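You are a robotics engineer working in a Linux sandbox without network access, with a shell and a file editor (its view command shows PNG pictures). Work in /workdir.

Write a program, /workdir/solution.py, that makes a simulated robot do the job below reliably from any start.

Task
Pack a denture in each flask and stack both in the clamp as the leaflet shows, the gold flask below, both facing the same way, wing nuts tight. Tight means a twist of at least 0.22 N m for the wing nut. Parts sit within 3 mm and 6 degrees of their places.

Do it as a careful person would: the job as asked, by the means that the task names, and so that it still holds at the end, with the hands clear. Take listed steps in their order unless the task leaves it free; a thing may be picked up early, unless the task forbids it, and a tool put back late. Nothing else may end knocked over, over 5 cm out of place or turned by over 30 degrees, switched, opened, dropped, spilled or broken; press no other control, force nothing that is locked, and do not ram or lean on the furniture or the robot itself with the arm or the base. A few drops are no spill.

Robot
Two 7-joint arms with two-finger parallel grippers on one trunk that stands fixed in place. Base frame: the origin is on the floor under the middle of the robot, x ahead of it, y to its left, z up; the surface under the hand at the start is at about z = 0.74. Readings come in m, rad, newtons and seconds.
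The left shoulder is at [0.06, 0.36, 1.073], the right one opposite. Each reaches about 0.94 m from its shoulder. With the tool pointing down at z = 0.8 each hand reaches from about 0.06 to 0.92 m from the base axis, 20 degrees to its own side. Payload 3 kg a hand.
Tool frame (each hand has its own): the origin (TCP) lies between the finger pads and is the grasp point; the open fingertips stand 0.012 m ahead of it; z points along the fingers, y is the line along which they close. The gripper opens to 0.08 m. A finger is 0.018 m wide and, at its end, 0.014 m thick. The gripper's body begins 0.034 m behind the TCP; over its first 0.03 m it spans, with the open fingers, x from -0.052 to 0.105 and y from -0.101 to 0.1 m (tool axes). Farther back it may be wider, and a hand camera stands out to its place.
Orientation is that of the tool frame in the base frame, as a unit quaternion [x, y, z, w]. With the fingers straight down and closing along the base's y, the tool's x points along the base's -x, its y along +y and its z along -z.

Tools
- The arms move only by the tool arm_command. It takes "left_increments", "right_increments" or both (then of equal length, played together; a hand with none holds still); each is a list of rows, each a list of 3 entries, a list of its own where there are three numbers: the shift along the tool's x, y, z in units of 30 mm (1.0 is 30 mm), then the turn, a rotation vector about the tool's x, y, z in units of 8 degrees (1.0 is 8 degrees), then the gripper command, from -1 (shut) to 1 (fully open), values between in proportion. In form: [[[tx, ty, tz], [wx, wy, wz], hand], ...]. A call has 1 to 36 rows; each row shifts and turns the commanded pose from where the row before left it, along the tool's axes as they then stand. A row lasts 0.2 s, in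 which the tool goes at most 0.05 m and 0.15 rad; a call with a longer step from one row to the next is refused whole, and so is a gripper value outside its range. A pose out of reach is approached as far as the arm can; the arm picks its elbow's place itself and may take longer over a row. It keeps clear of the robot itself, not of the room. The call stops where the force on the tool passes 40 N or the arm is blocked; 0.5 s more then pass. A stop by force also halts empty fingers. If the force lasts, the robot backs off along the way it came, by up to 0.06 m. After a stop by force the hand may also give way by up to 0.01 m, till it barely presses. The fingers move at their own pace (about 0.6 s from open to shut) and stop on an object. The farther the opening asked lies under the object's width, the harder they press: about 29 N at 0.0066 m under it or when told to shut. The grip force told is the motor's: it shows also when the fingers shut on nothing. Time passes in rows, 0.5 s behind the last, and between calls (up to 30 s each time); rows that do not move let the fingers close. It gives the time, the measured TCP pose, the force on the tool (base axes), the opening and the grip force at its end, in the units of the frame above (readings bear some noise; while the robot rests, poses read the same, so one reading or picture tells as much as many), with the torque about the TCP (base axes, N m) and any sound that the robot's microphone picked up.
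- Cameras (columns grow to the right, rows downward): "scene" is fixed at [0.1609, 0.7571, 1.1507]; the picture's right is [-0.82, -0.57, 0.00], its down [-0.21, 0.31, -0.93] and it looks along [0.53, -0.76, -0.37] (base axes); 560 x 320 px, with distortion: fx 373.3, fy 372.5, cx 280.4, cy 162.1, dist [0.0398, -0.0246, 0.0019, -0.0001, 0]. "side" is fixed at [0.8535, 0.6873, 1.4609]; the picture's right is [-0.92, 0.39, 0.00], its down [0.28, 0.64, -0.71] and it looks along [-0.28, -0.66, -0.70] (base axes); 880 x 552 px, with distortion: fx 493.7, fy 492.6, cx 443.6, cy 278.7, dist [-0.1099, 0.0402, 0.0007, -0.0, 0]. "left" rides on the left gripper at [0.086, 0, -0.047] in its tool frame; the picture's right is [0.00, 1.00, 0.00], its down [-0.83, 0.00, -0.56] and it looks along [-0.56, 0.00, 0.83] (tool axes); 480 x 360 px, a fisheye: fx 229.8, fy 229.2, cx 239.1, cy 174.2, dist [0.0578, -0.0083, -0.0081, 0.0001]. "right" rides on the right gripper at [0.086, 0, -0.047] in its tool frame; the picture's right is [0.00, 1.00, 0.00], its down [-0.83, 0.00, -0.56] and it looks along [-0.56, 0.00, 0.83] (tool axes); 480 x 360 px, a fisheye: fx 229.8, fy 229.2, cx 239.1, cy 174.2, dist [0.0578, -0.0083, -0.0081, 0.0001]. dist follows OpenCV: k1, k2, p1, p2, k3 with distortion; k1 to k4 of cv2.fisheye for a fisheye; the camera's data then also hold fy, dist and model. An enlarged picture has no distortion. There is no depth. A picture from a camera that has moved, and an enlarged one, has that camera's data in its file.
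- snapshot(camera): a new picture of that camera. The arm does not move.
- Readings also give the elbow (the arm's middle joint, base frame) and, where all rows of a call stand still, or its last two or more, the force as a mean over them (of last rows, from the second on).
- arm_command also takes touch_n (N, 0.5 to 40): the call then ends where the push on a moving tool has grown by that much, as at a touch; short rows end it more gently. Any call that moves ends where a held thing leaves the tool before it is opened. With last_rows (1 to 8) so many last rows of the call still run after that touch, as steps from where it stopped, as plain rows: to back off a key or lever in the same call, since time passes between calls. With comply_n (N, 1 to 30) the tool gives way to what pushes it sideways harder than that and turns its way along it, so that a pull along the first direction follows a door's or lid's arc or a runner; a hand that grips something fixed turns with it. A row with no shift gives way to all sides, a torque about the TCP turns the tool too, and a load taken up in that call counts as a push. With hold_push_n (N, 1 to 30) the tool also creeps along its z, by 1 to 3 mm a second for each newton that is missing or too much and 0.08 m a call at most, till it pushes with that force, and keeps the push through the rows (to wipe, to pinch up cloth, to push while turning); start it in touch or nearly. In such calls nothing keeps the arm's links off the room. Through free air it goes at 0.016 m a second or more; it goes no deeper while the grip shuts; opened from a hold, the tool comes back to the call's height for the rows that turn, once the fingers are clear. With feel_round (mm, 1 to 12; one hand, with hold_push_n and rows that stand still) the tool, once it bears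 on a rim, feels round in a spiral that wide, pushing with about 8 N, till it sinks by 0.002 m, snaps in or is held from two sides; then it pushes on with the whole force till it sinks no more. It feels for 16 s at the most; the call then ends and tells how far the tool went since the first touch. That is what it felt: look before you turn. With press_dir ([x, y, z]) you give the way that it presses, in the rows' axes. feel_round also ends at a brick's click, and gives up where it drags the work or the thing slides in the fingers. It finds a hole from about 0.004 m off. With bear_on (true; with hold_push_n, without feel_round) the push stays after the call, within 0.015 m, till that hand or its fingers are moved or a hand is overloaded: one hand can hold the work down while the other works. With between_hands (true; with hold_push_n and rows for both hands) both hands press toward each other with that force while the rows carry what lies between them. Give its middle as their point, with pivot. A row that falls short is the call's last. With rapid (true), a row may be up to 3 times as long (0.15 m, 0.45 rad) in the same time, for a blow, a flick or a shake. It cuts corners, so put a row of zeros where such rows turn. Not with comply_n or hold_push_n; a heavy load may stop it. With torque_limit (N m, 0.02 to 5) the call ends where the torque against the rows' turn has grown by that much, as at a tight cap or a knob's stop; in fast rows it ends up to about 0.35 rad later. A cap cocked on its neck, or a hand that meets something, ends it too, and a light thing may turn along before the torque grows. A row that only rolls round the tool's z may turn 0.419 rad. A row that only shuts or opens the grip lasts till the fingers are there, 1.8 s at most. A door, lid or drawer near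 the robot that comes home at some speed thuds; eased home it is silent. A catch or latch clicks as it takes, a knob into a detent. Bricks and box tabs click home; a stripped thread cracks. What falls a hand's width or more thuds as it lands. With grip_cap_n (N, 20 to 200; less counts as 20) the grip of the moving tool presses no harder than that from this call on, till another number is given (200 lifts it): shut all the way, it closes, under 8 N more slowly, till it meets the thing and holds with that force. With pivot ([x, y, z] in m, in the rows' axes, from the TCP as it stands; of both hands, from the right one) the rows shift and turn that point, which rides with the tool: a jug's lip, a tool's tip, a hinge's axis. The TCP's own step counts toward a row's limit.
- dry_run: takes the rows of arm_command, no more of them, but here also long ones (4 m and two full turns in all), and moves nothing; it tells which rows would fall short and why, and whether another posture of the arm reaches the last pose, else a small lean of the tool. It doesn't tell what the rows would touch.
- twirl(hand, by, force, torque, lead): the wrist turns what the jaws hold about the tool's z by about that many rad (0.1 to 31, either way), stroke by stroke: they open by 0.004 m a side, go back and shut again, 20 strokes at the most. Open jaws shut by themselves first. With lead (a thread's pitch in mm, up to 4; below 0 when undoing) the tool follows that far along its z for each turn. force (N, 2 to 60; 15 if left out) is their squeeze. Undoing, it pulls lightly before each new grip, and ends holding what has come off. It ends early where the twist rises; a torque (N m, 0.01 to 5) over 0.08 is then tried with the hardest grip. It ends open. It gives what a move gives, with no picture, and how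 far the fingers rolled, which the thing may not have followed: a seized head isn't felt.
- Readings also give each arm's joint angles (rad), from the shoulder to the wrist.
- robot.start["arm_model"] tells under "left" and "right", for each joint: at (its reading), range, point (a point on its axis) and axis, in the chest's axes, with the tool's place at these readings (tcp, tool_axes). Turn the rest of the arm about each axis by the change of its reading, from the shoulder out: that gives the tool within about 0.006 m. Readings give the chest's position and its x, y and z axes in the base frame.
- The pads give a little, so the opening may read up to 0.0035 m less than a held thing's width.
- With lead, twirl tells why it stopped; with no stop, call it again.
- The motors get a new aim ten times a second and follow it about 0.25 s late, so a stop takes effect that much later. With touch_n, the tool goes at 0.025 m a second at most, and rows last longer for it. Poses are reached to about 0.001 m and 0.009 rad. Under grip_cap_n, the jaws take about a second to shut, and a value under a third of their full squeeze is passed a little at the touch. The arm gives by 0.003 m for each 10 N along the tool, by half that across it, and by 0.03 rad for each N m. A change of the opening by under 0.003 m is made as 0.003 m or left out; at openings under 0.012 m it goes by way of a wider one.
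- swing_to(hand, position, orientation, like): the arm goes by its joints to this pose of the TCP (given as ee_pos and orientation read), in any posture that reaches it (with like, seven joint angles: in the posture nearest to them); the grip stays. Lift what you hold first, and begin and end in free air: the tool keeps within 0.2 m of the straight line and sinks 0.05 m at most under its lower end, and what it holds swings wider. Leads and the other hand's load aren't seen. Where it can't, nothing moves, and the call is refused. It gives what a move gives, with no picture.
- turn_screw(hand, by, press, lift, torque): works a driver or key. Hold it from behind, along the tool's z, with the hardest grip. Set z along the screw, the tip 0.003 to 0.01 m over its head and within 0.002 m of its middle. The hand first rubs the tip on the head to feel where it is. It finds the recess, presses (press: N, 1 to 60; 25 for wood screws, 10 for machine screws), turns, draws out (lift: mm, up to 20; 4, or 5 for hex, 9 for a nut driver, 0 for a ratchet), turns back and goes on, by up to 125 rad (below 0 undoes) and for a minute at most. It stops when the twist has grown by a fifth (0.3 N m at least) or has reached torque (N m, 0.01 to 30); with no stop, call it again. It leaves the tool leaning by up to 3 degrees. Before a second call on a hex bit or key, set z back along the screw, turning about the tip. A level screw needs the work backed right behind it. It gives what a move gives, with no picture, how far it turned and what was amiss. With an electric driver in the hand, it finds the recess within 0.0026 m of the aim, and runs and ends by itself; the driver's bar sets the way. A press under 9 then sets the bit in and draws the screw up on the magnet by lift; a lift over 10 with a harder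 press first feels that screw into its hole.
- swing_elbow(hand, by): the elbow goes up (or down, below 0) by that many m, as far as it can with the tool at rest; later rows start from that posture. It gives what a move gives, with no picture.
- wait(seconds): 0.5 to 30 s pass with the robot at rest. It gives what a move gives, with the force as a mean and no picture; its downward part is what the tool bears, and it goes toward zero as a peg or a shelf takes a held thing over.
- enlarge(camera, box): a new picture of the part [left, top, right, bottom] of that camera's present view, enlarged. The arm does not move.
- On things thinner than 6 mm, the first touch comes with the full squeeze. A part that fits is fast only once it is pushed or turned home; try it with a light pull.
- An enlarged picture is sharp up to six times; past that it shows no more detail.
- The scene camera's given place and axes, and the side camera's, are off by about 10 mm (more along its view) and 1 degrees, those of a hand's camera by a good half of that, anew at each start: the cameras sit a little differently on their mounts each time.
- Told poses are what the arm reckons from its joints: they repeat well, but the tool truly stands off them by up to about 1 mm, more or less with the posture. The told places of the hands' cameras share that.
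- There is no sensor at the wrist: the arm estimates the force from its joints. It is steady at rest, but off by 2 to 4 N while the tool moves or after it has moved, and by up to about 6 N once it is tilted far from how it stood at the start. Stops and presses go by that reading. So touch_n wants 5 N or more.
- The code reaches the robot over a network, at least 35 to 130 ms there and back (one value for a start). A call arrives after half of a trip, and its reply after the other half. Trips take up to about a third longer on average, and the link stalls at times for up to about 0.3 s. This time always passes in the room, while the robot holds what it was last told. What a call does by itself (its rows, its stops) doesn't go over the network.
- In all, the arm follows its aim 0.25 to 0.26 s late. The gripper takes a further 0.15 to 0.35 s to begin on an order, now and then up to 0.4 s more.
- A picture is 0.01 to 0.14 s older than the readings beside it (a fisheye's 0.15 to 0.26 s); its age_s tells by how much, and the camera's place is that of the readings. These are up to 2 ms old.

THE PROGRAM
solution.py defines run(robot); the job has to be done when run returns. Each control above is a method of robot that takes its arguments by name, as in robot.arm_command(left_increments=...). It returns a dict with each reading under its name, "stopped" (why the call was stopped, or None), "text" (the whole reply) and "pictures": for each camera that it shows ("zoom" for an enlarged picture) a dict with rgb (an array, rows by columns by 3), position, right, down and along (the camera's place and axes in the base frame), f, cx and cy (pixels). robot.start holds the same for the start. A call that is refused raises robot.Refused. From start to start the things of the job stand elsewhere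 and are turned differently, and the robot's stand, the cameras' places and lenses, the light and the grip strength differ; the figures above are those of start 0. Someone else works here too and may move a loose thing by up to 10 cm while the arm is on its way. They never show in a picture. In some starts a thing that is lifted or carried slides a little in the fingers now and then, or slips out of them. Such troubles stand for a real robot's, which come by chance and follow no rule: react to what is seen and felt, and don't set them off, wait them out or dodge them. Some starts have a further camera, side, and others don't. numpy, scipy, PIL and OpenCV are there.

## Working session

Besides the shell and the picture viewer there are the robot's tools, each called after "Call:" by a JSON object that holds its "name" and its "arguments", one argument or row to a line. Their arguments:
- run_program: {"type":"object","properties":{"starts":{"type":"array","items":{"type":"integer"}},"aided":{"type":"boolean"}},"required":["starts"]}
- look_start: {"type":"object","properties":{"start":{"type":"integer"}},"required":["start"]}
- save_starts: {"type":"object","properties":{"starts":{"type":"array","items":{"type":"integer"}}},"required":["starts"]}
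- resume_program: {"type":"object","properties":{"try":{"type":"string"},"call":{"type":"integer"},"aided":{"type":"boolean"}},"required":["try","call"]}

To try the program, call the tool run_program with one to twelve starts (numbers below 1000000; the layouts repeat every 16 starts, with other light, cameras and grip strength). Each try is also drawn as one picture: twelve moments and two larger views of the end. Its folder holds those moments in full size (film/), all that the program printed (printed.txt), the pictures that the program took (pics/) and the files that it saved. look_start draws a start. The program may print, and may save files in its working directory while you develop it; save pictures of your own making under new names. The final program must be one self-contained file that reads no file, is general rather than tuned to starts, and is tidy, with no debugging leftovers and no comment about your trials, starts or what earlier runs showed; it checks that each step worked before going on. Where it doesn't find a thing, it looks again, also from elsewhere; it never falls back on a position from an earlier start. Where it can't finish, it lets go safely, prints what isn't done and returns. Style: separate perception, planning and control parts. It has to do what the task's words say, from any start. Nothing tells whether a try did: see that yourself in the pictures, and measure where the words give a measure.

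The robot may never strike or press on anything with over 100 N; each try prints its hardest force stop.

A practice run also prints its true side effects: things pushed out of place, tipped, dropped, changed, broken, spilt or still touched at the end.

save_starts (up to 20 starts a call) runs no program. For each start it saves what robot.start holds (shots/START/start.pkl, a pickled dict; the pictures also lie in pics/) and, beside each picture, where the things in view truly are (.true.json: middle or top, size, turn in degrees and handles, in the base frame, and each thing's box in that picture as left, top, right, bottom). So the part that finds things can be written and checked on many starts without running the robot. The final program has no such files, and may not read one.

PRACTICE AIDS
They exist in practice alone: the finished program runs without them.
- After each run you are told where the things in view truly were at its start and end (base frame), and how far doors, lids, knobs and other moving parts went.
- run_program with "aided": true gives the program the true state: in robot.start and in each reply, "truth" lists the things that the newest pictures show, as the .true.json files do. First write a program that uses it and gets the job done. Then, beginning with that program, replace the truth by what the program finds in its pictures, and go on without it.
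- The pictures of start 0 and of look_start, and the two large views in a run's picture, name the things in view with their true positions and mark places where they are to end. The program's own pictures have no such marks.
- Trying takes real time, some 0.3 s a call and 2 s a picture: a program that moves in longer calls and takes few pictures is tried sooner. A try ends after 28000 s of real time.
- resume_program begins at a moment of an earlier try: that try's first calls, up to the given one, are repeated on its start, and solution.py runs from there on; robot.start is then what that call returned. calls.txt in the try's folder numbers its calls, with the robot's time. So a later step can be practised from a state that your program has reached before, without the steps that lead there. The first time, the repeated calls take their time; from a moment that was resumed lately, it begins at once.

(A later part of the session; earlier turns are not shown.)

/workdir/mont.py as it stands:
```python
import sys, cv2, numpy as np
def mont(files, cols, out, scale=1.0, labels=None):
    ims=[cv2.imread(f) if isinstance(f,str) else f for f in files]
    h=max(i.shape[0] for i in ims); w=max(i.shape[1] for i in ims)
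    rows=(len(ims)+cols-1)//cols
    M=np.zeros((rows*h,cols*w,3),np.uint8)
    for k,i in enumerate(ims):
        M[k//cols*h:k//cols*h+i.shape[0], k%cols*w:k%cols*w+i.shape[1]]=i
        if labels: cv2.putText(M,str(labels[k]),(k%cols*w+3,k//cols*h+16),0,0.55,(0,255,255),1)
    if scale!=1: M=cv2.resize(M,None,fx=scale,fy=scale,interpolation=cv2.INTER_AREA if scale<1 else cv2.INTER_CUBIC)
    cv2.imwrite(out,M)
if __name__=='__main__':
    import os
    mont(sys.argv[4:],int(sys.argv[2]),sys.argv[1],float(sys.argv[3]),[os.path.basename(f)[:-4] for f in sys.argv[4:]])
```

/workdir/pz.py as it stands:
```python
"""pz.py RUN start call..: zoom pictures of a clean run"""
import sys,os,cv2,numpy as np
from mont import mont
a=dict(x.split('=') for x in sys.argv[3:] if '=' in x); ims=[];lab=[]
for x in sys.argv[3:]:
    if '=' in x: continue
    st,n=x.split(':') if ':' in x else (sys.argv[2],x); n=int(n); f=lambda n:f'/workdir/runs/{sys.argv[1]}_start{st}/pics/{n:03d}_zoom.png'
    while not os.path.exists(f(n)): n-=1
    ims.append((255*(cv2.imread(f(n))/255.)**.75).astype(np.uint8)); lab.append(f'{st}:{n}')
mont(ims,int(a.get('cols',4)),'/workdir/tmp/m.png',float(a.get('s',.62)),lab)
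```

Call:
{"name": "run_program", "arguments": {
  "starts": [130,134,136,141,145,147,148,149,151,153,156,159],
  "aided": false
}}

```text
start 130: the program ran to its end; ended at 1998 s after 1294 calls; force stops 1, the hardest at 40 N; side effects: none; picture: runs/047_start130/film.png
truly, at the start (base frame, m): flask clamp middle [0.494, 0.015, 0.843], turned 171.0 degrees; gold flask bottom middle [0.449, 0.182, 0.756], turned -87.0 degrees; knock-out disc middle [0.77, 0.287, 0.747], turned -113.0 degrees; plaster mould middle [0.45, 0.402, 0.754], turned -39.0 degrees; upper denture middle [0.768, 0.211, 0.748], turned 1.0 degrees; gold flask top middle [0.6, 0.24, 0.758], turned -93.0 degrees; gold flask lid middle [0.676, 0.361, 0.749], turned -85.0 degrees; silver flask bottom middle [0.422, -0.127, 0.756], turned -46.0 degrees; knock-out disc middle [0.588, -0.144, 0.747], turned 178.0 degrees; plaster mould middle [0.552, -0.251, 0.754], turned -112.0 degrees; upper denture middle [0.77, -0.111, 0.748], turned -101.0 degrees; silver flask top middle [0.675, -0.093, 0.758], turned -98.0 degrees; silver flask lid middle [0.757, -0.31, 0.749], turned 159.0 degrees; pressure bar middle [0.697, 0.065, 0.746], turned -90.0 degrees; red spring middle [0.784, 0.342, 0.751], turned -9.0 degrees; thick washer middle [0.748, 0.277, 0.747], turned 169.0 degrees
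truly, at the end (base frame, m): flask clamp middle [0.494, 0.015, 0.843], turned 171.0 degrees; gold flask bottom middle [0.493, 0.015, 0.77], turned -9.0 degrees; knock-out disc middle [0.493, 0.014, 0.769], turned -24.0 degrees; plaster mould middle [0.494, 0.015, 0.781], turned -9.0 degrees; upper denture middle [0.494, 0.016, 0.795], turned -9.0 degrees; gold flask top middle [0.493, 0.015, 0.799], turned -9.0 degrees; gold flask lid middle [0.493, 0.015, 0.82], turned -9.0 degrees; silver flask bottom middle [0.493, 0.014, 0.838], turned -9.0 degrees; knock-out disc middle [0.494, 0.015, 0.837], turned -68.0 degrees; plaster mould middle [0.493, 0.015, 0.849], turned -9.0 degrees; upper denture middle [0.493, 0.016, 0.863], turned -10.0 degrees; silver flask top middle [0.493, 0.015, 0.866], turned -9.0 degrees; silver flask lid middle [0.494, 0.015, 0.888], turned -9.0 degrees; pressure bar middle [0.494, 0.015, 0.895], turned 171.0 degrees; red spring middle [0.555, 0.005, 0.912], turned -4.0 degrees; thick washer middle [0.433, 0.025, 0.927], turned -128.0 degrees
Trouble: the flask bottom slipped out of the fingers.
Trouble: the flask bottom slipped out of the fingers.
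Trouble: the flask bottom isn't where it was.
Trouble: the flask lid slipped out of the fingers.
Both flasks are packed and clamped, and the wing nuts are tight.

start 134: the program ran to its end; ended at 1637 s after 1018 calls; force stops 1, the hardest at 40 N; side effects: none; picture: runs/047_start134/film.png
truly, at the start (base frame, m): flask clamp middle [0.591, 0.075, 0.843], turned -92.0 degrees; gold flask bottom middle [0.453, 0.244, 0.756], turned -39.0 degrees; knock-out disc middle [0.747, 0.35, 0.747], turned 107.0 degrees; plaster mould middle [0.485, 0.382, 0.754], turned -53.0 degrees; upper denture middle [0.681, 0.216, 0.748], turned -74.0 degrees; gold flask top middle [0.457, 0.059, 0.758], turned 87.0 degrees; gold flask lid middle [0.639, 0.327, 0.749], turned 21.0 degrees; silver flask bottom middle [0.429, -0.062, 0.756], turned 12.0 degrees; knock-out disc middle [0.658, -0.366, 0.747], turned -45.0 degrees; plaster mould middle [0.503, -0.277, 0.754], turned 159.0 degrees; upper denture middle [0.586, -0.088, 0.748], turned -60.0 degrees; silver flask top middle [0.697, -0.1, 0.758], turned 73.0 degrees; silver flask lid middle [0.669, -0.219, 0.749], turned -90.0 degrees; pressure bar middle [0.702, 0.067, 0.746], turned -94.0 degrees; red spring middle [0.77, 0.232, 0.751], turned -45.0 degrees; thick washer middle [0.795, -0.023, 0.75], turned 42.0 degrees
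truly, at the end (base frame, m): flask clamp middle [0.591, 0.076, 0.843], turned -91.0 degrees; gold flask bottom middle [0.591, 0.075, 0.77], turned -91.0 degrees; knock-out disc middle [0.592, 0.075, 0.769], turned -74.0 degrees; plaster mould middle [0.592, 0.075, 0.781], turned -91.0 degrees; upper denture middle [0.593, 0.075, 0.795], turned -91.0 degrees; gold flask top middle [0.592, 0.076, 0.799], turned -91.0 degrees; gold flask lid middle [0.592, 0.076, 0.82], turned -91.0 degrees; silver flask bottom middle [0.592, 0.076, 0.838], turned -91.0 degrees; knock-out disc middle [0.592, 0.076, 0.837], turned -76.0 degrees; plaster mould middle [0.592, 0.076, 0.849], turned -91.0 degrees; upper denture middle [0.594, 0.077, 0.863], turned -90.0 degrees; silver flask top middle [0.592, 0.076, 0.866], turned -91.0 degrees; silver flask lid middle [0.592, 0.076, 0.888], turned -91.0 degrees; pressure bar middle [0.591, 0.076, 0.895], turned -91.0 degrees; red spring middle [0.593, 0.138, 0.912], turned -40.0 degrees; thick washer middle [0.593, 0.138, 0.927], turned -176.0 degrees
Trouble: the fingers missed the plaster mould.
Both flasks are packed and clamped, and the wing nuts are tight.

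start 136: the program ran to its end; ended at 1611 s after 1071 calls; force stops 0; side effects: none; picture: runs/047_start136/film.png
truly, at the start (base frame, m): flask clamp middle [0.577, -0.002, 0.843], turned 1.0 degrees; gold flask bottom middle [0.528, 0.143, 0.756], turned -91.0 degrees; knock-out disc middle [0.827, 0.234, 0.747], turned -110.0 degrees; plaster mould middle [0.576, 0.276, 0.754], turned -162.0 degrees; upper denture middle [0.826, 0.16, 0.748], turned -99.0 degrees; gold flask top middle [0.682, 0.14, 0.758], turned -91.0 degrees; gold flask lid middle [0.735, 0.258, 0.749], turned -88.0 degrees; silver flask bottom middle [0.473, -0.14, 0.756], turned 44.0 degrees; knock-out disc middle [0.722, -0.356, 0.747], turned -90.0 degrees; plaster mould middle [0.52, -0.31, 0.754], turned -28.0 degrees; upper denture middle [0.846, -0.193, 0.748], turned -98.0 degrees; silver flask top middle [0.71, -0.185, 0.758], turned 171.0 degrees; silver flask lid middle [0.826, -0.414, 0.749], turned 42.0 degrees; pressure bar middle [0.732, -0.032, 0.746], turned -104.0 degrees; red spring middle [0.817, -0.101, 0.761], turned -60.0 degrees; thick washer middle [0.573, -0.119, 0.743], turned 71.0 degrees
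truly, at the end (base frame, m): flask clamp middle [0.577, -0.002, 0.843], turned 1.0 degrees; gold flask bottom middle [0.577, -0.002, 0.77], turned -179.0 degrees; knock-out disc middle [0.577, -0.002, 0.769], turned -66.0 degrees; plaster mould middle [0.577, -0.002, 0.781], turned -179.0 degrees; upper denture middle [0.578, -0.003, 0.795], turned -178.0 degrees; gold flask top middle [0.577, -0.002, 0.799], turned -179.0 degrees; gold flask lid middle [0.578, -0.002, 0.82], turned -179.0 degrees; silver flask bottom middle [0.578, -0.002, 0.838], turned -179.0 degrees; knock-out disc middle [0.578, -0.002, 0.837], turned -148.0 degrees; plaster mould middle [0.578, -0.002, 0.849], turned -179.0 degrees; upper denture middle [0.578, -0.003, 0.863], turned -179.0 degrees; silver flask top middle [0.578, -0.002, 0.866], turned -178.0 degrees; silver flask lid middle [0.578, -0.002, 0.888], turned -178.0 degrees; pressure bar middle [0.577, -0.003, 0.895], turned 1.0 degrees; red spring middle [0.514, -0.003, 0.912], turned 71.0 degrees; thick washer middle [0.515, -0.004, 0.927], turned 72.0 degrees
Both flasks are packed and clamped, and the wing nuts are tight.

start 141: the program ran to its end; ended at 2260 s after 1350 calls; force stops 1, the hardest at 40 N; side effects: none; picture: runs/047_start141/film.png
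truly, at the start (base frame, m): flask clamp middle [0.651, 0.022, 0.843], turned -92.0 degrees; gold flask bottom middle [0.537, 0.201, 0.756], turned -99.0 degrees; knock-out disc middle [0.84, 0.316, 0.747], turned 51.0 degrees; plaster mould middle [0.523, 0.341, 0.754], turned 112.0 degrees; upper denture middle [0.798, 0.156, 0.748], turned -82.0 degrees; gold flask top middle [0.711, 0.173, 0.758], turned -89.0 degrees; gold flask lid middle [0.7, 0.299, 0.749], turned 116.0 degrees; silver flask bottom middle [0.511, -0.171, 0.756], turned 139.0 degrees; knock-out disc middle [0.843, -0.273, 0.747], turned 75.0 degrees; plaster mould middle [0.556, -0.319, 0.754], turned 97.0 degrees; upper denture middle [0.809, -0.175, 0.748], turned 141.0 degrees; silver flask top middle [0.692, -0.155, 0.758], turned -119.0 degrees; silver flask lid middle [0.672, -0.363, 0.749], turned -107.0 degrees; pressure bar middle [0.747, 0.015, 0.746], turned -90.0 degrees; red spring middle [0.855, 0.081, 0.761], turned -90.0 degrees; thick washer middle [0.793, 0.081, 0.751], turned 81.0 degrees
truly, at the end (base frame, m): flask clamp middle [0.651, 0.022, 0.843], turned -92.0 degrees; gold flask bottom middle [0.651, 0.021, 0.77], turned -92.0 degrees; knock-out disc middle [0.651, 0.021, 0.769], turned 34.0 degrees; plaster mould middle [0.651, 0.021, 0.781], turned -92.0 degrees; upper denture middle [0.652, 0.021, 0.795], turned -92.0 degrees; gold flask top middle [0.651, 0.021, 0.799], turned -92.0 degrees; gold flask lid middle [0.652, 0.021, 0.82], turned -92.0 degrees; silver flask bottom middle [0.652, 0.021, 0.838], turned -92.0 degrees; knock-out disc middle [0.653, 0.02, 0.837], turned -48.0 degrees; plaster mould middle [0.653, 0.021, 0.849], turned -92.0 degrees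; upper denture middle [0.654, 0.02, 0.863], turned -92.0 degrees; silver flask top middle [0.652, 0.021, 0.867], turned -92.0 degrees; silver flask lid middle [0.651, 0.021, 0.888], turned -92.0 degrees; pressure bar middle [0.651, 0.021, 0.895], turned 88.0 degrees; red spring middle [0.648, -0.04, 0.913], turned -108.0 degrees; thick washer middle [0.653, 0.083, 0.927], turned -143.0 degrees
Trouble: the right arm can't reach its goal.
Trouble: no washer in sight.
Trouble: no way to take the washer.
Both flasks are packed and clamped, and the wing nuts are tight.

start 145: the program ran to its end; ended at 1971 s after 1300 calls; force stops 0; side effects: none; picture: runs/047_start145/film.png
truly, at the start (base frame, m): flask clamp middle [0.594, 0.011, 0.843], turned -94.0 degrees; gold flask bottom middle [0.459, 0.148, 0.756], turned -94.0 degrees; knock-out disc middle [0.783, 0.154, 0.747], turned 22.0 degrees; plaster mould middle [0.486, 0.332, 0.754], turned -72.0 degrees; upper denture middle [0.83, 0.344, 0.748], turned 9.0 degrees; gold flask top middle [0.669, 0.177, 0.758], turned -90.0 degrees; gold flask lid middle [0.656, 0.294, 0.749], turned 168.0 degrees; silver flask bottom middle [0.438, 0.024, 0.756], turned -67.0 degrees; knock-out disc middle [0.606, -0.211, 0.747], turned -130.0 degrees; plaster mould middle [0.451, -0.135, 0.754], turned -82.0 degrees; upper denture middle [0.762, -0.154, 0.748], turned 170.0 degrees; silver flask top middle [0.485, -0.298, 0.758], turned -101.0 degrees; silver flask lid middle [0.734, -0.402, 0.749], turned -91.0 degrees; pressure bar middle [0.697, 0.015, 0.746], turned -90.0 degrees; red spring middle [0.521, -0.121, 0.751], turned -159.0 degrees; thick washer middle [0.523, -0.195, 0.743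], turned -50.0 degrees
truly, at the end (base frame, m): flask clamp middle [0.594, 0.011, 0.843], turned -94.0 degrees; gold flask bottom middle [0.594, 0.01, 0.77], turned -94.0 degrees; knock-out disc middle [0.595, 0.011, 0.769], turned -71.0 degrees; plaster mould middle [0.595, 0.01, 0.781], turned -94.0 degrees; upper denture middle [0.596, 0.01, 0.795], turned -94.0 degrees; gold flask top middle [0.594, 0.01, 0.799], turned -94.0 degrees; gold flask lid middle [0.594, 0.01, 0.82], turned -94.0 degrees; silver flask bottom middle [0.594, 0.01, 0.838], turned -94.0 degrees; knock-out disc middle [0.595, 0.01, 0.837], turned -159.0 degrees; plaster mould middle [0.595, 0.01, 0.848], turned -94.0 degrees; upper denture middle [0.596, 0.01, 0.863], turned -94.0 degrees; silver flask top middle [0.594, 0.01, 0.866], turned -94.0 degrees; silver flask lid middle [0.594, 0.01, 0.888], turned -93.0 degrees; pressure bar middle [0.594, 0.01, 0.895], turned -94.0 degrees; red spring middle [0.59, -0.052, 0.912], turned -162.0 degrees; thick washer middle [0.59, -0.052, 0.927], turned -53.0 degrees
Trouble: the knock-out disc isn't where it was.
Trouble: the flask top isn't where it was.
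Trouble: the flask lid slipped out of the fingers.
Both flasks are packed and clamped, and the wing nuts are tight.

start 147: the program ran to its end; ended at 1928 s after 1248 calls; force stops 0; side effects: none; picture: runs/047_start147/film.png
truly, at the start (base frame, m): flask clamp middle [0.511, 0.094, 0.843], turned -4.0 degrees; gold flask bottom middle [0.393, 0.23, 0.756], turned -30.0 degrees; knock-out disc middle [0.794, 0.323, 0.747], turned -10.0 degrees; plaster mould middle [0.566, 0.397, 0.754], turned 64.0 degrees; upper denture middle [0.799, 0.225, 0.748], turned -89.0 degrees; gold flask top middle [0.668, 0.228, 0.758], turned -87.0 degrees; gold flask lid middle [0.544, 0.254, 0.749], turned 49.0 degrees; silver flask bottom middle [0.503, -0.066, 0.756], turned 110.0 degrees; knock-out disc middle [0.525, -0.298, 0.747], turned 123.0 degrees; plaster mould middle [0.384, -0.238, 0.754], turned 39.0 degrees; upper denture middle [0.791, -0.148, 0.748], turned -21.0 degrees; silver flask top middle [0.661, -0.102, 0.758], turned -103.0 degrees; silver flask lid middle [0.679, -0.265, 0.749], turned -100.0 degrees; pressure bar middle [0.697, 0.065, 0.746], turned -90.0 degrees; red spring middle [0.617, -0.016, 0.751], turned 33.0 degrees; thick washer middle [0.665, 0.325, 0.743], turned 107.0 degrees
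truly, at the end (base frame, m): flask clamp middle [0.49, 0.096, 0.843], turned -3.0 degrees; gold flask bottom middle [0.489, 0.096, 0.77], turned -3.0 degrees; knock-out disc middle [0.489, 0.095, 0.769], turned -32.0 degrees; plaster mould middle [0.489, 0.095, 0.781], turned -3.0 degrees; upper denture middle [0.489, 0.097, 0.795], turned -3.0 degrees; gold flask top middle [0.489, 0.096, 0.799], turned -3.0 degrees; gold flask lid middle [0.489, 0.096, 0.82], turned -3.0 degrees; silver flask bottom middle [0.489, 0.096, 0.838], turned -3.0 degrees; knock-out disc middle [0.488, 0.096, 0.837], turned -176.0 degrees; plaster mould middle [0.489, 0.096, 0.849], turned -3.0 degrees; upper denture middle [0.488, 0.097, 0.863], turned -3.0 degrees; silver flask top middle [0.489, 0.097, 0.866], turned -3.0 degrees; silver flask lid middle [0.489, 0.097, 0.888], turned -3.0 degrees; pressure bar middle [0.489, 0.096, 0.895], turned -3.0 degrees; red spring middle [0.427, 0.099, 0.912], turned 74.0 degrees; thick washer middle [0.552, 0.093, 0.927], turned 111.0 degrees
Trouble: the knock-out disc isn't where it was.
Trouble: the pressure bar won't go home.
Trouble: the pressure bar slipped out of the fingers.
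Both flasks are packed and clamped, and the wing nuts are tight.

start 148: the program ran to its end; ended at 1884 s after 1178 calls; force stops 0; side effects: none; picture: runs/047_start148/film.png
truly, at the start (base frame, m): flask clamp middle [0.609, 0.057, 0.843], turned -90.0 degrees; gold flask bottom middle [0.429, 0.184, 0.756], turned 75.0 degrees; knock-out disc middle [0.781, 0.338, 0.747], turned 115.0 degrees; plaster mould middle [0.398, 0.322, 0.754], turned -36.0 degrees; upper denture middle [0.551, 0.323, 0.748], turned -20.0 degrees; gold flask top middle [0.742, 0.23, 0.758], turned -76.0 degrees; gold flask lid middle [0.684, 0.362, 0.749], turned -85.0 degrees; silver flask bottom middle [0.556, -0.14, 0.756], turned 168.0 degrees; knock-out disc middle [0.773, -0.19, 0.747], turned -80.0 degrees; plaster mould middle [0.521, -0.277, 0.754], turned -131.0 degrees; upper denture middle [0.625, -0.322, 0.748], turned 84.0 degrees; silver flask top middle [0.675, -0.104, 0.758], turned -91.0 degrees; silver flask lid middle [0.669, -0.219, 0.749], turned -90.0 degrees; pressure bar middle [0.704, 0.05, 0.746], turned -92.0 degrees; red spring middle [0.777, 0.417, 0.751], turned -71.0 degrees; thick washer middle [0.79, -0.175, 0.747], turned 130.0 degrees
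truly, at the end (base frame, m): flask clamp middle [0.61, 0.057, 0.843], turned -90.0 degrees; gold flask bottom middle [0.609, 0.057, 0.77], turned 90.0 degrees; knock-out disc middle [0.61, 0.057, 0.769], turned -6.0 degrees; plaster mould middle [0.61, 0.057, 0.781], turned 90.0 degrees; upper denture middle [0.609, 0.057, 0.795], turned 89.0 degrees; gold flask top middle [0.61, 0.057, 0.799], turned 90.0 degrees; gold flask lid middle [0.609, 0.057, 0.82], turned 90.0 degrees; silver flask bottom middle [0.609, 0.057, 0.838], turned 90.0 degrees; knock-out disc middle [0.609, 0.056, 0.837], turned -108.0 degrees; plaster mould middle [0.609, 0.056, 0.849], turned 90.0 degrees; upper denture middle [0.608, 0.056, 0.863], turned 90.0 degrees; silver flask top middle [0.609, 0.056, 0.867], turned 90.0 degrees; silver flask lid middle [0.609, 0.056, 0.888], turned 90.0 degrees; pressure bar middle [0.609, 0.057, 0.895], turned -90.0 degrees; red spring middle [0.609, -0.006, 0.912], turned -119.0 degrees; thick washer middle [0.609, 0.119, 0.927], turned -132.0 degrees
Trouble: the denture isn't where it was.
Both flasks are packed and clamped, and the wing nuts are tight.

start 149: the program ran to its end; ended at 3555 s after 2372 calls; force stops 1, the hardest at 40 N; side effects: fl nut0 on the floor; picture: runs/047_start149/film.png
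truly, at the start (base frame, m): flask clamp middle [0.595, -0.035, 0.843], turned -90.0 degrees; gold flask bottom middle [0.554, 0.119, 0.756], turned 167.0 degrees; knock-out disc middle [0.815, 0.329, 0.747], turned -127.0 degrees; plaster mould middle [0.415, 0.229, 0.754], turned 10.0 degrees; upper denture middle [0.763, 0.217, 0.748], turned 170.0 degrees; gold flask top middle [0.669, 0.127, 0.758], turned -90.0 degrees; gold flask lid middle [0.596, 0.267, 0.749], turned 4.0 degrees; silver flask bottom middle [0.464, -0.173, 0.756], turned -80.0 degrees; knock-out disc middle [0.808, -0.302, 0.747], turned -112.0 degrees; plaster mould middle [0.49, -0.307, 0.754], turned -140.0 degrees; upper denture middle [0.7, -0.242, 0.748], turned -158.0 degrees; silver flask top middle [0.435, -0.046, 0.758], turned -6.0 degrees; silver flask lid middle [0.612, -0.351, 0.749], turned -7.0 degrees; pressure bar middle [0.692, -0.058, 0.746], turned 86.0 degrees; red spring middle [0.751, 0.13, 0.751], turned -120.0 degrees; thick washer middle [0.831, -0.3, 0.747], turned -122.0 degrees
truly, at the end (base frame, m): flask clamp middle [0.595, -0.035, 0.843], turned -90.0 degrees; gold flask bottom middle [0.595, -0.035, 0.77], turned 90.0 degrees; knock-out disc middle [0.595, -0.035, 0.769], turned 83.0 degrees; plaster mould middle [0.595, -0.035, 0.781], turned 90.0 degrees; upper denture middle [0.595, -0.035, 0.795], turned 90.0 degrees; gold flask top middle [0.595, -0.035, 0.799], turned 90.0 degrees; gold flask lid middle [0.596, -0.035, 0.82], turned 91.0 degrees; silver flask bottom middle [0.596, -0.035, 0.838], turned 91.0 degrees; knock-out disc middle [0.597, -0.035, 0.837], turned -79.0 degrees; plaster mould middle [0.596, -0.034, 0.849], turned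 91.0 degrees; upper denture middle [0.595, -0.034, 0.863], turned 91.0 degrees; silver flask top middle [0.596, -0.034, 0.867], turned 91.0 degrees; silver flask lid middle [0.595, -0.034, 0.888], turned 91.0 degrees; pressure bar middle [0.595, -0.035, 0.896], turned 90.0 degrees; red spring middle [0.594, -0.097, 0.913], turned -118.0 degrees; thick washer middle [0.595, -0.097, 0.927], turned -162.0 degrees
Trouble: the denture won't go home.
Trouble: the denture slipped out of the fingers.
Trouble: the washer slipped out of the fingers.
Trouble: no washer in sight.
Trouble: the wing nut slipped out of the fingers.
Trouble: no wing nut in sight.
Trouble: no wing nut in sight.
Trouble: no wing nut in sight.
Trouble: no wing nut in sight.
Trouble: no wing nut in sight.
Trouble: no wing nut in sight.
Trouble: no wing nut in sight.
Trouble: no wing nut in sight.
Trouble: no wing nut in sight.
Trouble: no wing nut in sight.
Trouble: no wing nut in sight.
Not done: fit the wing nut, tighten the wing nuts.

start 151: the program ran to its end; ended at 2041 s after 1322 calls; force stops 0; side effects: none; picture: runs/047_start151/film.png
truly, at the start (base frame, m): flask clamp middle [0.599, 0.012, 0.843], turned -93.0 degrees; gold flask bottom middle [0.55, 0.198, 0.756], turned -121.0 degrees; knock-out disc middle [0.577, 0.315, 0.747], turned 60.0 degrees; plaster mould middle [0.468, 0.35, 0.754], turned -126.0 degrees; upper denture middle [0.838, 0.369, 0.748], turned -99.0 degrees; gold flask top middle [0.668, 0.168, 0.758], turned -89.0 degrees; gold flask lid middle [0.677, 0.278, 0.749], turned -92.0 degrees; silver flask bottom middle [0.42, -0.068, 0.756], turned 173.0 degrees; knock-out disc middle [0.594, -0.265, 0.747], turned -13.0 degrees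; plaster mould middle [0.488, -0.253, 0.754], turned -115.0 degrees; upper denture middle [0.724, -0.159, 0.748], turned 96.0 degrees; silver flask top middle [0.841, -0.334, 0.758], turned 119.0 degrees; silver flask lid middle [0.679, -0.402, 0.749], turned -50.0 degrees; pressure bar middle [0.7, -0.021, 0.746], turned -94.0 degrees; red spring middle [0.792, 0.163, 0.751], turned 126.0 degrees; thick washer middle [0.803, 0.101, 0.751], turned -136.0 degrees
truly, at the end (base frame, m): flask clamp middle [0.6, 0.013, 0.843], turned -93.0 degrees; gold flask bottom middle [0.6, 0.013, 0.77], turned 87.0 degrees; knock-out disc middle [0.601, 0.012, 0.769], turned -126.0 degrees; plaster mould middle [0.6, 0.013, 0.781], turned 88.0 degrees; upper denture middle [0.598, 0.013, 0.795], turned 88.0 degrees; gold flask top middle [0.6, 0.013, 0.799], turned 87.0 degrees; gold flask lid middle [0.6, 0.013, 0.82], turned 88.0 degrees; silver flask bottom middle [0.6, 0.013, 0.838], turned 89.0 degrees; knock-out disc middle [0.601, 0.013, 0.837], turned -44.0 degrees; plaster mould middle [0.6, 0.014, 0.849], turned 89.0 degrees; upper denture middle [0.599, 0.013, 0.863], turned 89.0 degrees; silver flask top middle [0.6, 0.013, 0.867], turned 89.0 degrees; silver flask lid middle [0.6, 0.012, 0.888], turned 88.0 degrees; pressure bar middle [0.6, 0.012, 0.895], turned 87.0 degrees; red spring middle [0.596, -0.05, 0.912], turned 131.0 degrees; thick washer middle [0.603, 0.074, 0.927], turned -62.0 degrees
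Trouble: the knock-out disc slipped out of the fingers.
Trouble: the spring slipped out of the fingers.
Trouble: the wing nut slipped out of the fingers.
Both flasks are packed and clamped, and the wing nuts are tight.

start 153: the program ran to its end; ended at 2127 s after 1766 calls; force stops 0; side effects: none; picture: runs/047_start153/film.png
truly, at the start (base frame, m): flask clamp middle [0.595, 0.078, 0.843], turned -91.0 degrees; gold flask bottom middle [0.483, 0.24, 0.756], turned -116.0 degrees; knock-out disc middle [0.787, 0.412, 0.747], turned -174.0 degrees; plaster mould middle [0.431, 0.37, 0.754], turned -158.0 degrees; upper denture middle [0.724, 0.206, 0.748], turned -2.0 degrees; gold flask top middle [0.609, 0.233, 0.758], turned -102.0 degrees; gold flask lid middle [0.656, 0.36, 0.749], turned -91.0 degrees; silver flask bottom middle [0.562, -0.088, 0.756], turned -83.0 degrees; knock-out disc middle [0.746, -0.233, 0.747], turned 91.0 degrees; plaster mould middle [0.505, -0.207, 0.754], turned 87.0 degrees; upper denture middle [0.43, 0.028, 0.748], turned 106.0 degrees; silver flask top middle [0.676, -0.083, 0.758], turned -97.0 degrees; silver flask lid middle [0.615, -0.212, 0.749], turned 104.0 degrees; pressure bar middle [0.692, 0.075, 0.746], turned -87.0 degrees; red spring middle [0.771, 0.353, 0.751], turned 69.0 degrees; thick washer middle [0.78, 0.134, 0.753], turned -44.0 degrees
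truly, at the end (base frame, m): flask clamp middle [0.595, 0.078, 0.843], turned -91.0 degrees; gold flask bottom middle [0.595, 0.078, 0.77], turned 89.0 degrees; knock-out disc middle [0.595, 0.079, 0.769], turned 45.0 degrees; plaster mould middle [0.595, 0.078, 0.781], turned 89.0 degrees; upper denture middle [0.594, 0.078, 0.795], turned 89.0 degrees; gold flask top middle [0.595, 0.078, 0.799], turned 89.0 degrees; gold flask lid middle [0.594, 0.079, 0.82], turned 89.0 degrees; silver flask bottom middle [0.595, 0.078, 0.838], turned 90.0 degrees; knock-out disc middle [0.595, 0.079, 0.837], turned 58.0 degrees; plaster mould middle [0.595, 0.078, 0.849], turned 90.0 degrees; upper denture middle [0.593, 0.079, 0.863], turned 90.0 degrees; silver flask top middle [0.594, 0.078, 0.867], turned 90.0 degrees; silver flask lid middle [0.595, 0.078, 0.888], turned 90.0 degrees; pressure bar middle [0.595, 0.078, 0.896], turned -91.0 degrees; red spring middle [0.594, 0.015, 0.913], turned 73.0 degrees; thick washer middle [0.594, 0.015, 0.927], turned -43.0 degrees
Trouble: the flask bottom isn't where it was.
Trouble: the wing nut isn't on its post.
Trouble: the wing nut isn't on its post.
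Trouble: the wing nut isn't on its post.
Trouble: the wing nut isn't on its post.
Trouble: the wing nut isn't on its post.
Trouble: the wing nut isn't on its post.
Trouble: the wing nut isn't on its post.
Trouble: the wing nut isn't on its post.
Trouble: the wing nut isn't on its post.
Trouble: the wing nut isn't on its post.
Trouble: the wing nut isn't on its post.
Trouble: the wing nut isn't on its post.
Not done: tighten the wing nuts.

start 156: the program ran to its end; ended at 1846 s after 1143 calls; force stops 0; side effects: none; picture: runs/047_start156/film.png
truly, at the start (base frame, m): flask clamp middle [0.607, 0.075, 0.843], turned -90.0 degrees; gold flask bottom middle [0.467, 0.249, 0.756], turned -107.0 degrees; knock-out disc middle [0.826, 0.342, 0.747], turned 96.0 degrees; plaster mould middle [0.459, 0.372, 0.754], turned 80.0 degrees; upper denture middle [0.744, 0.232, 0.748], turned -71.0 degrees; gold flask top middle [0.651, 0.222, 0.758], turned -90.0 degrees; gold flask lid middle [0.668, 0.358, 0.749], turned -91.0 degrees; silver flask bottom middle [0.402, -0.05, 0.756], turned -18.0 degrees; knock-out disc middle [0.733, -0.255, 0.747], turned -20.0 degrees; plaster mould middle [0.471, -0.219, 0.754], turned -177.0 degrees; upper denture middle [0.775, -0.148, 0.748], turned -106.0 degrees; silver flask top middle [0.572, -0.08, 0.758], turned -107.0 degrees; silver flask lid middle [0.626, -0.299, 0.749], turned -168.0 degrees; pressure bar middle [0.707, 0.07, 0.746], turned -87.0 degrees; red spring middle [0.815, 0.397, 0.751], turned 20.0 degrees; thick washer middle [0.483, 0.064, 0.743], turned -2.0 degrees
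truly, at the end (base frame, m): flask clamp middle [0.607, 0.075, 0.843], turned -90.0 degrees; gold flask bottom middle [0.607, 0.075, 0.77], turned 90.0 degrees; knock-out disc middle [0.607, 0.075, 0.769], turned 70.0 degrees; plaster mould middle [0.608, 0.075, 0.781], turned 90.0 degrees; upper denture middle [0.607, 0.075, 0.795], turned 90.0 degrees; gold flask top middle [0.607, 0.076, 0.799], turned 90.0 degrees; gold flask lid middle [0.607, 0.076, 0.82], turned 90.0 degrees; silver flask bottom middle [0.607, 0.076, 0.838], turned 90.0 degrees; knock-out disc middle [0.607, 0.076, 0.837], turned -50.0 degrees; plaster mould middle [0.607, 0.076, 0.849], turned 90.0 degrees; upper denture middle [0.606, 0.076, 0.863], turned 90.0 degrees; silver flask top middle [0.607, 0.075, 0.867], turned 90.0 degrees; silver flask lid middle [0.607, 0.075, 0.888], turned 90.0 degrees; pressure bar middle [0.607, 0.075, 0.895], turned 90.0 degrees; red spring middle [0.606, 0.136, 0.913], turned 27.0 degrees; thick washer middle [0.607, 0.013, 0.927], turned -154.0 degrees
Trouble: the flask lid slipped out of the fingers.
Trouble: the wing nut doesn't show in its seat.
Both flasks are packed and clamped, and the wing nuts are tight.

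start 159: the program ran to its end; ended at 1936 s after 1184 calls; force stops 0; side effects: none; picture: runs/047_start159/film.png
truly, at the start (base frame, m): flask clamp middle [0.649, 0.022, 0.843], turned -97.0 degrees; gold flask bottom middle [0.511, 0.034, 0.756], turned -59.0 degrees; knock-out disc middle [0.842, 0.222, 0.747], turned 93.0 degrees; plaster mould middle [0.459, 0.223, 0.754], turned -156.0 degrees; upper denture middle [0.591, 0.236, 0.748], turned 12.0 degrees; gold flask top middle [0.723, 0.175, 0.758], turned -93.0 degrees; gold flask lid middle [0.76, 0.31, 0.749], turned -96.0 degrees; silver flask bottom middle [0.554, -0.144, 0.756], turned -89.0 degrees; knock-out disc middle [0.805, -0.301, 0.747], turned 56.0 degrees; plaster mould middle [0.566, -0.302, 0.754], turned 107.0 degrees; upper denture middle [0.815, -0.198, 0.748], turned 87.0 degrees; silver flask top middle [0.681, -0.169, 0.758], turned -109.0 degrees; silver flask lid middle [0.692, -0.347, 0.749], turned 116.0 degrees; pressure bar middle [0.756, 0.013, 0.746], turned -91.0 degrees; red spring middle [0.783, -0.137, 0.751], turned -135.0 degrees; thick washer middle [0.885, 0.275, 0.743], turned -172.0 degrees
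truly, at the end (base frame, m): flask clamp middle [0.647, 0.021, 0.843], turned -98.0 degrees; gold flask bottom middle [0.647, 0.021, 0.77], turned -98.0 degrees; knock-out disc middle [0.646, 0.021, 0.769], turned 70.0 degrees; plaster mould middle [0.648, 0.021, 0.781], turned -98.0 degrees; upper denture middle [0.649, 0.021, 0.795], turned -97.0 degrees; gold flask top middle [0.647, 0.021, 0.799], turned -98.0 degrees; gold flask lid middle [0.647, 0.021, 0.82], turned -97.0 degrees; silver flask bottom middle [0.647, 0.021, 0.838], turned -97.0 degrees; knock-out disc middle [0.647, 0.021, 0.837], turned 78.0 degrees; plaster mould middle [0.647, 0.021, 0.849], turned -96.0 degrees; upper denture middle [0.648, 0.021, 0.863], turned -96.0 degrees; silver flask top middle [0.647, 0.021, 0.866], turned -97.0 degrees; silver flask lid middle [0.647, 0.021, 0.888], turned -97.0 degrees; pressure bar middle [0.647, 0.022, 0.895], turned -98.0 degrees; red spring middle [0.656, 0.082, 0.912], turned -136.0 degrees; thick washer middle [0.656, 0.082, 0.927], turned -21.0 degrees
Trouble: no spring in sight.
Both flasks are packed and clamped, and the wing nuts are tight.
```

```bash
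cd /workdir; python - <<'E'
import glob,os
for st in (153,149):
    calls=[l.split() for l in open(f'/workdir/runs/047_start{st}/calls.txt')]
    pics=sorted(int(os.path.basename(f).split('_')[0]) for f in glob.glob(f'/workdir/runs/047_start{st}/pics/*_zoom.png'))
    en=[c for c in calls if c[-1]=='enlarge']
    # runs of consecutive survey-like pictures
    out=[];prev=None
    for p,c in zip(pics,en):
        out.append(f'{p}/{c[0]}')
    i0=next(i for i,c in enumerate(en) if float(c[1])>(1050 if st==153 else 1500))
    print(st,len(pics),len(en),' '.join(f'{p}/{c[0]}@{float(c[1]):.0f}' for p,c in list(zip(pics,en))[i0:i0+130:2]))
E
```

```text
153 718 718 767/718@1054 771/722@1057 781/732@1070 786/737@1076 791/742@1084 801/752@1097 805/756@1100 816/766@1112 821/771@1120 826/776@1129 836/786@1140 840/790@1143 847/797@1151 852/802@1157 857/807@1166 868/817@1178 872/821@1181 882/831@1192 887/836@1196 892/841@1206 902/851@1218 906/855@1220 919/867@1238 925/873@1250 929/877@1256 939/887@1268 943/891@1271 953/901@1281 960/908@1292 964/912@1295 969/916@1298 973/920@1302 977/924@1305 981/928@1308 985/932@1311 989/936@1314 993/940@1316 999/946@1323 1003/950@1326 1007/954@1329 1011/958@1332 1015/962@1335 1019/966@1339 1023/970@1342 1027/974@1345 1031/978@1348 1037/984@1365 1043/989@1369 1047/993@1373 1051/997@1376 1055/1001@1379 1059/1005@1382 1063/1009@1385 1067/1013@1388 1071/1017@1391 1075/1021@1394 1080/1026@1399 1084/1030@1402 1088/1034@1405 1092/1038@1409 1096/1042@1412 1100/1046@1416 1104/1050@1419 1108/1054@1422 1112/1058@1425
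149 984 984 1073/1017@1501 1083/1027@1512 1087/1031@1514 1098/1041@1525 1103/1046@1531 1108/1051@1539 1118/1061@1551 1122/1065@1554 1130/1073@1562 1135/1078@1570 1140/1083@1580 1160/1102@1613 1166/1108@1628 1175/1117@1639 1182/1124@1652 1188/1130@1664 1192/1134@1668 1196/1138@1670 1200/1142@1674 1204/1146@1676 1208/1150@1679 1212/1154@1682 1216/1158@1685 1220/1162@1688 1226/1167@1694 1230/1171@1697 1234/1175@1700 1238/1179@1703 1242/1183@1706 1246/1187@1709 1250/1191@1711 1254/1195@1714 1258/1199@1717 1262/1203@1752 1266/1207@1758 1271/1212@1766 1275/1216@1770 1279/1220@1776 1285/1225@1784 1289/1229@1793 1293/1233@1803 1297/1237@1812 1302/1242@1825 1306/1246@1829 1310/1250@1831 1314/1254@1834 1318/1258@1837 1322/1262@1840 1326/1266@1842 1330/1270@1846 1334/1274@1848 1339/1279@1853 1343/1283@1857 1347/1287@1859 1351/1291@1862 1355/1295@1865 1359/1299@1868 1363/1303@1871 1368/1307@1874 1372/1311@1876 1376/1315@1911 1381/1320@1920 1385/1324@1926 1389/1328@1931 1393/1332@1942
```

View /workdir/runs/047_start153/film.png

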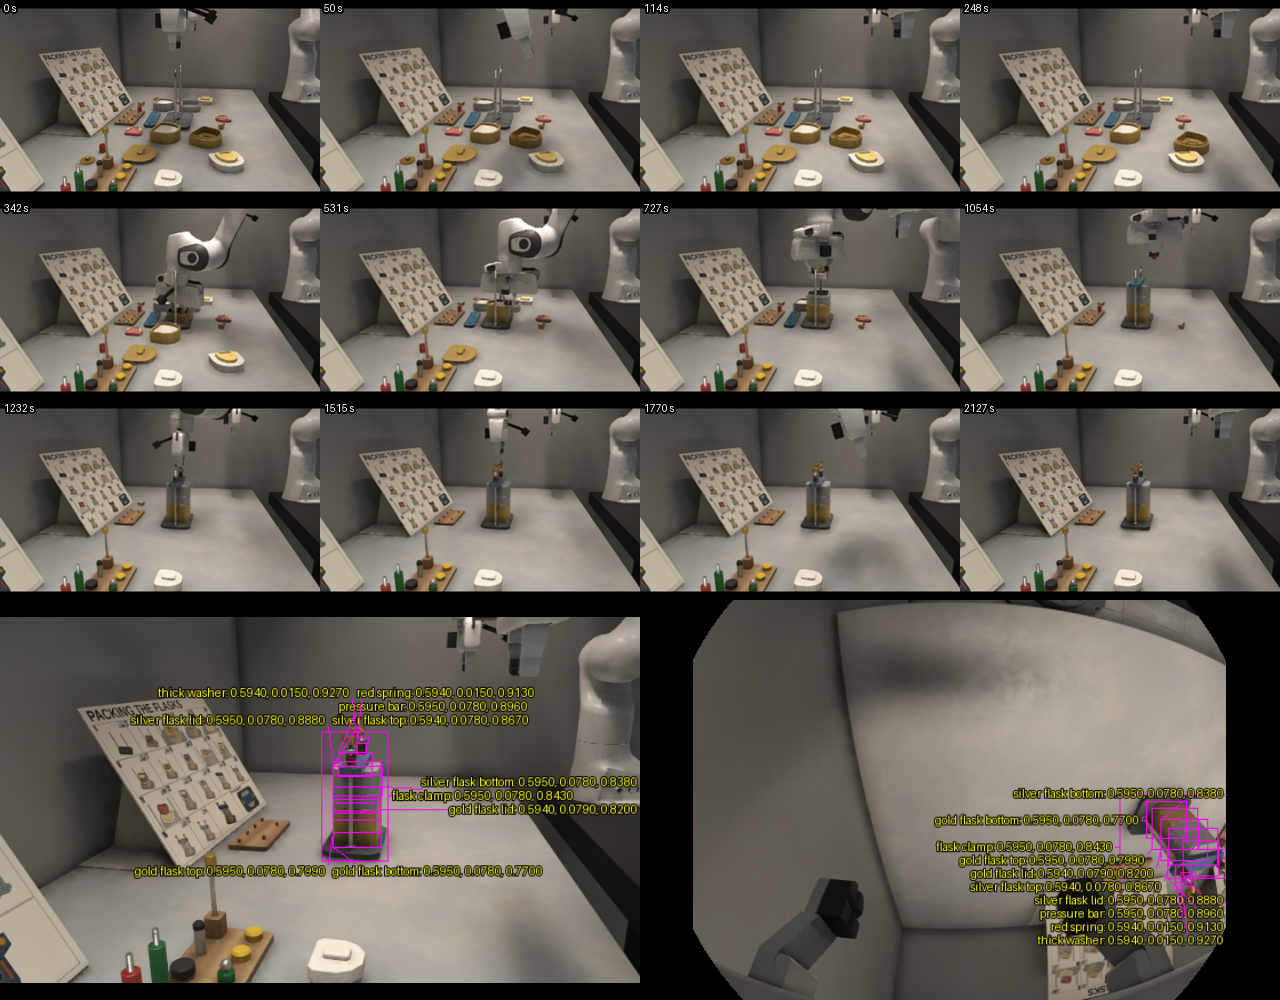

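```bash
cd /workdir && python pz.py 047 153 902 906 909 919 921 925 939 943 946 953 955 960 1037 1114 1191 1268 s=.66; python - <<'E'
import glob,os
pics=sorted(int(os.path.basename(f).split('_')[0]) for f in glob.glob(f'/workdir/runs/047_start153/pics/*_zoom.png'))
print([p for p in pics if 895<p<965])
E
```

```text
[898, 902, 904, 906, 917, 919, 923, 925, 927, 929, 935, 939, 941, 943, 951, 953, 957, 960, 962, 964]
```

View /workdir/tmp/m.png

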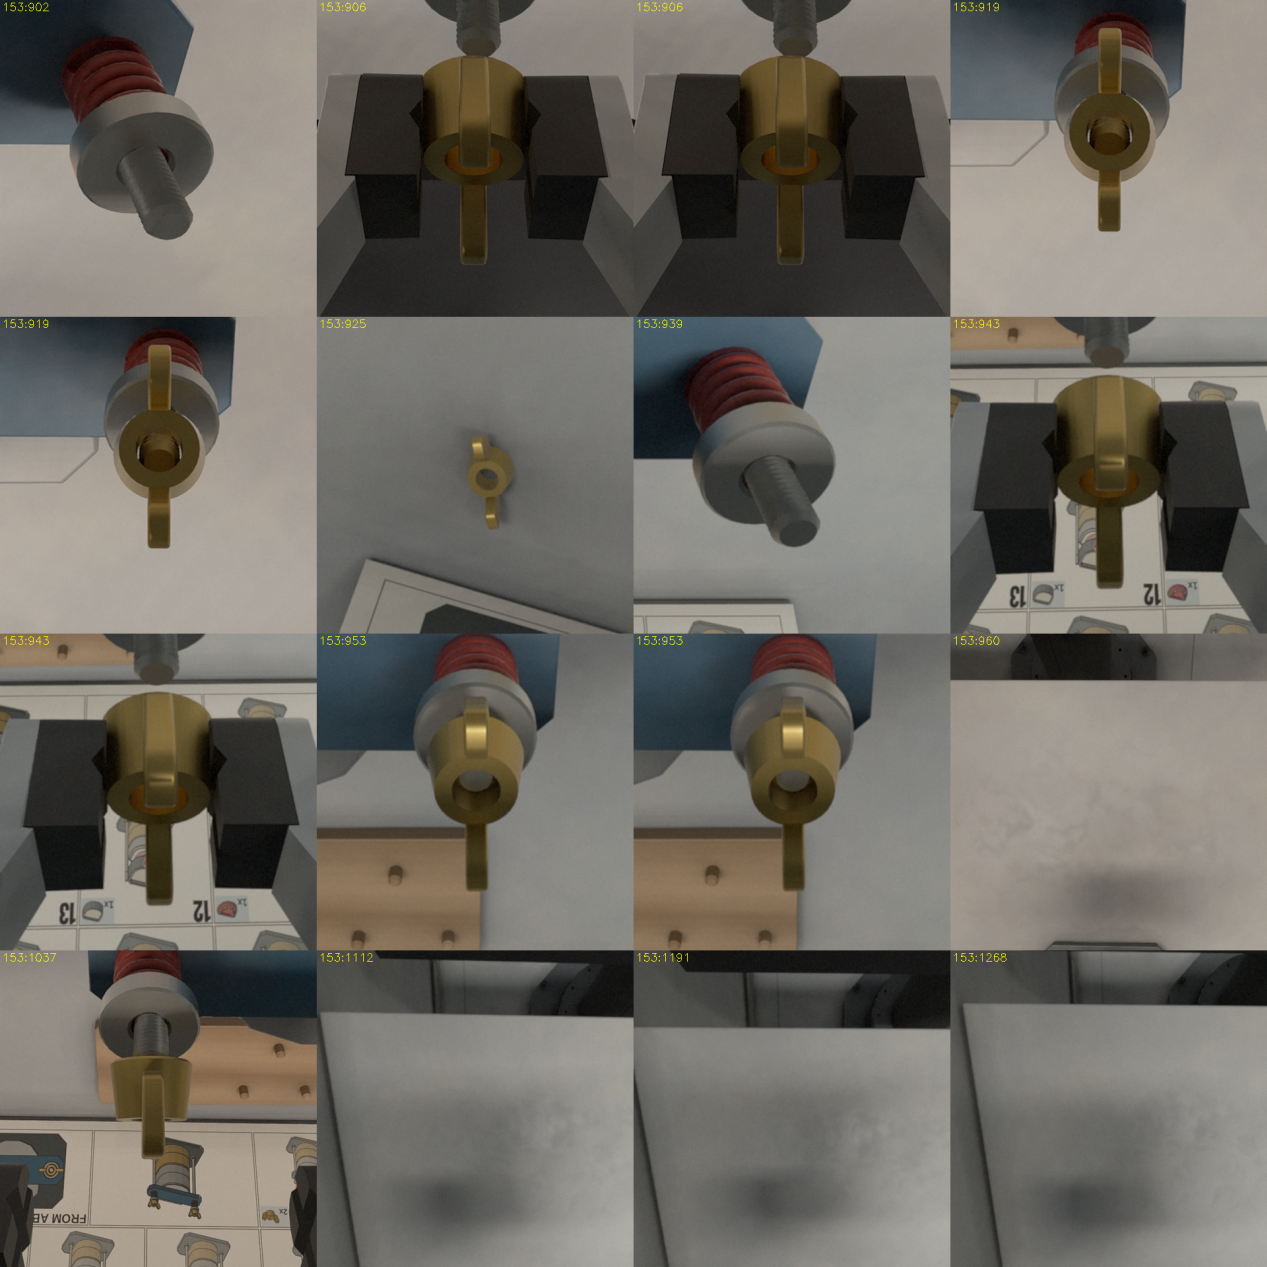

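```bash
cd /workdir && sed -n 851,868p runs/047_start153/calls.txt | tr '\n' ';'; echo; for r in 028 031 035 037 041 046; do for d in runs/${r}_start*; do [ -f $d/log.txt ] && awk -v d=$d '/^STEP/{k=$2; s=$3" "$4} /FEEL/{print d,k,s,$1}' $d/log.txt; done; done | awk '{c[$3" "$4]++; if($2>=17) print} END{for(k in c) print k,c[k]}'; python pz.py 047 149 1166 1170 1175 1177 1182 1184 1188 1190 153:917 153:957 153:951 153:904 s=.66; python - <<'E'
import glob,os
pics=sorted(int(os.path.basename(f).split('_')[0]) for f in glob.glob(f'/workdir/runs/047_start149/pics/*_zoom.png'))
print([p for p in pics if 1130<p<1195])
E
sed -n 1083,1131p runs/047_start149/calls.txt | awk '{printf "%s:%s:%s ", $1,$2,substr($4,1,3)}'
```

```text
851 1217.6 s enlarge;852 1218.8 s arm_command;853 1218.9 s enlarge;854 1220.3 s arm_command;855 1220.4 s enlarge;856 1221.4 s arm_command;857 1222.2 s arm_command;858 1223.0 s arm_command;859 1224.9 s arm_command;860 1232.0 s arm_command;861 1232.8 s arm_command;862 1234.0 s arm_command;863 1235.7 s arm_command;864 1237.0 s arm_command;865 1237.1 s enlarge;866 1238.1 s arm_command;867 1238.2 s enlarge;868 1243.0 s swing_to;
runs/028_start37 18 wing nut #889
runs/028_start40 18 wing nut #931
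runs/028_start45 17 wing nut #954
runs/031_start50 17 wing nut #1142
runs/031_start51 17 wing nut #831
runs/031_start54 17 wing nut #833
runs/031_start56 17 wing nut #799
runs/031_start60 18 wing nut #792
runs/031_start61 18 wing nut #1033
runs/031_start62 17 wing nut #695
runs/031_start62 18 wing nut #732
runs/035_start70 17 wing nut #729
runs/035_start78 17 wing nut #906
runs/035_start93 17 wing nut #907
runs/035_start95 18 wing nut #1425
runs/037_start80 17 wing nut #1123
runs/037_start80 18 wing nut #1160
runs/037_start89 17 wing nut #1066
runs/037_start91 18 wing nut #778
runs/041_start112 18 wing nut #901
runs/041_start113 17 wing nut #881
runs/041_start113 18 wing nut #940
runs/041_start119 17 wing nut #820
washer call 4
knock-out disc 3
spring call 1
wing nut 23
pressure bar 1
denture call 5
flask top 1
plaster mould 3
[1133, 1135, 1138, 1140, 1148, 1160, 1162, 1166, 1168, 1175, 1180, 1182, 1186, 1188, 1190, 1192, 1194]
1083:1579.8:enl 1084:1580.8:arm 1085:1581.5:arm 1086:1582.3:arm 1087:1584.2:arm 1088:1585.4:arm 1089:1586.9:arm 1090:1588.1:arm 1091:1588.1:enl 1092:1590.0:arm 1093:1592.0:swi 1094:1594.6:arm 1095:1600.4:arm 1096:1601.9:arm 1097:1603.2:arm 1098:1604.8:arm 1099:1609.3:swi 1100:1611.4:swi 1101:1612.6:arm 1102:1612.7:enl 1103:1614.5:arm 1104:1614.5:enl 1105:1621.3:swi 1106:1625.8:swi 1107:1627.9:arm 1108:1628.0:enl 1109:1631.4:arm 1110:1631.6:enl 1111:1632.5:arm 1112:1633.3:arm 1113:1635.2:arm 1114:1636.4:arm 1115:1637.9:arm 1116:1639.1:arm 1117:1639.1:enl 1118:1640.9:arm 1119:1642.1:arm 1120:1646.5:swi 1121:1649.2:swi 1122:1649.2:enl 1123:1651.8:arm 1124:1651.8:enl 1125:1659.4:swi 1126:1661.6:swi 1127:1663.1:arm 1128:1663.1:enl 1129:1664.3:arm 1130:1664.4:enl 1131:1665.8:arm 
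```

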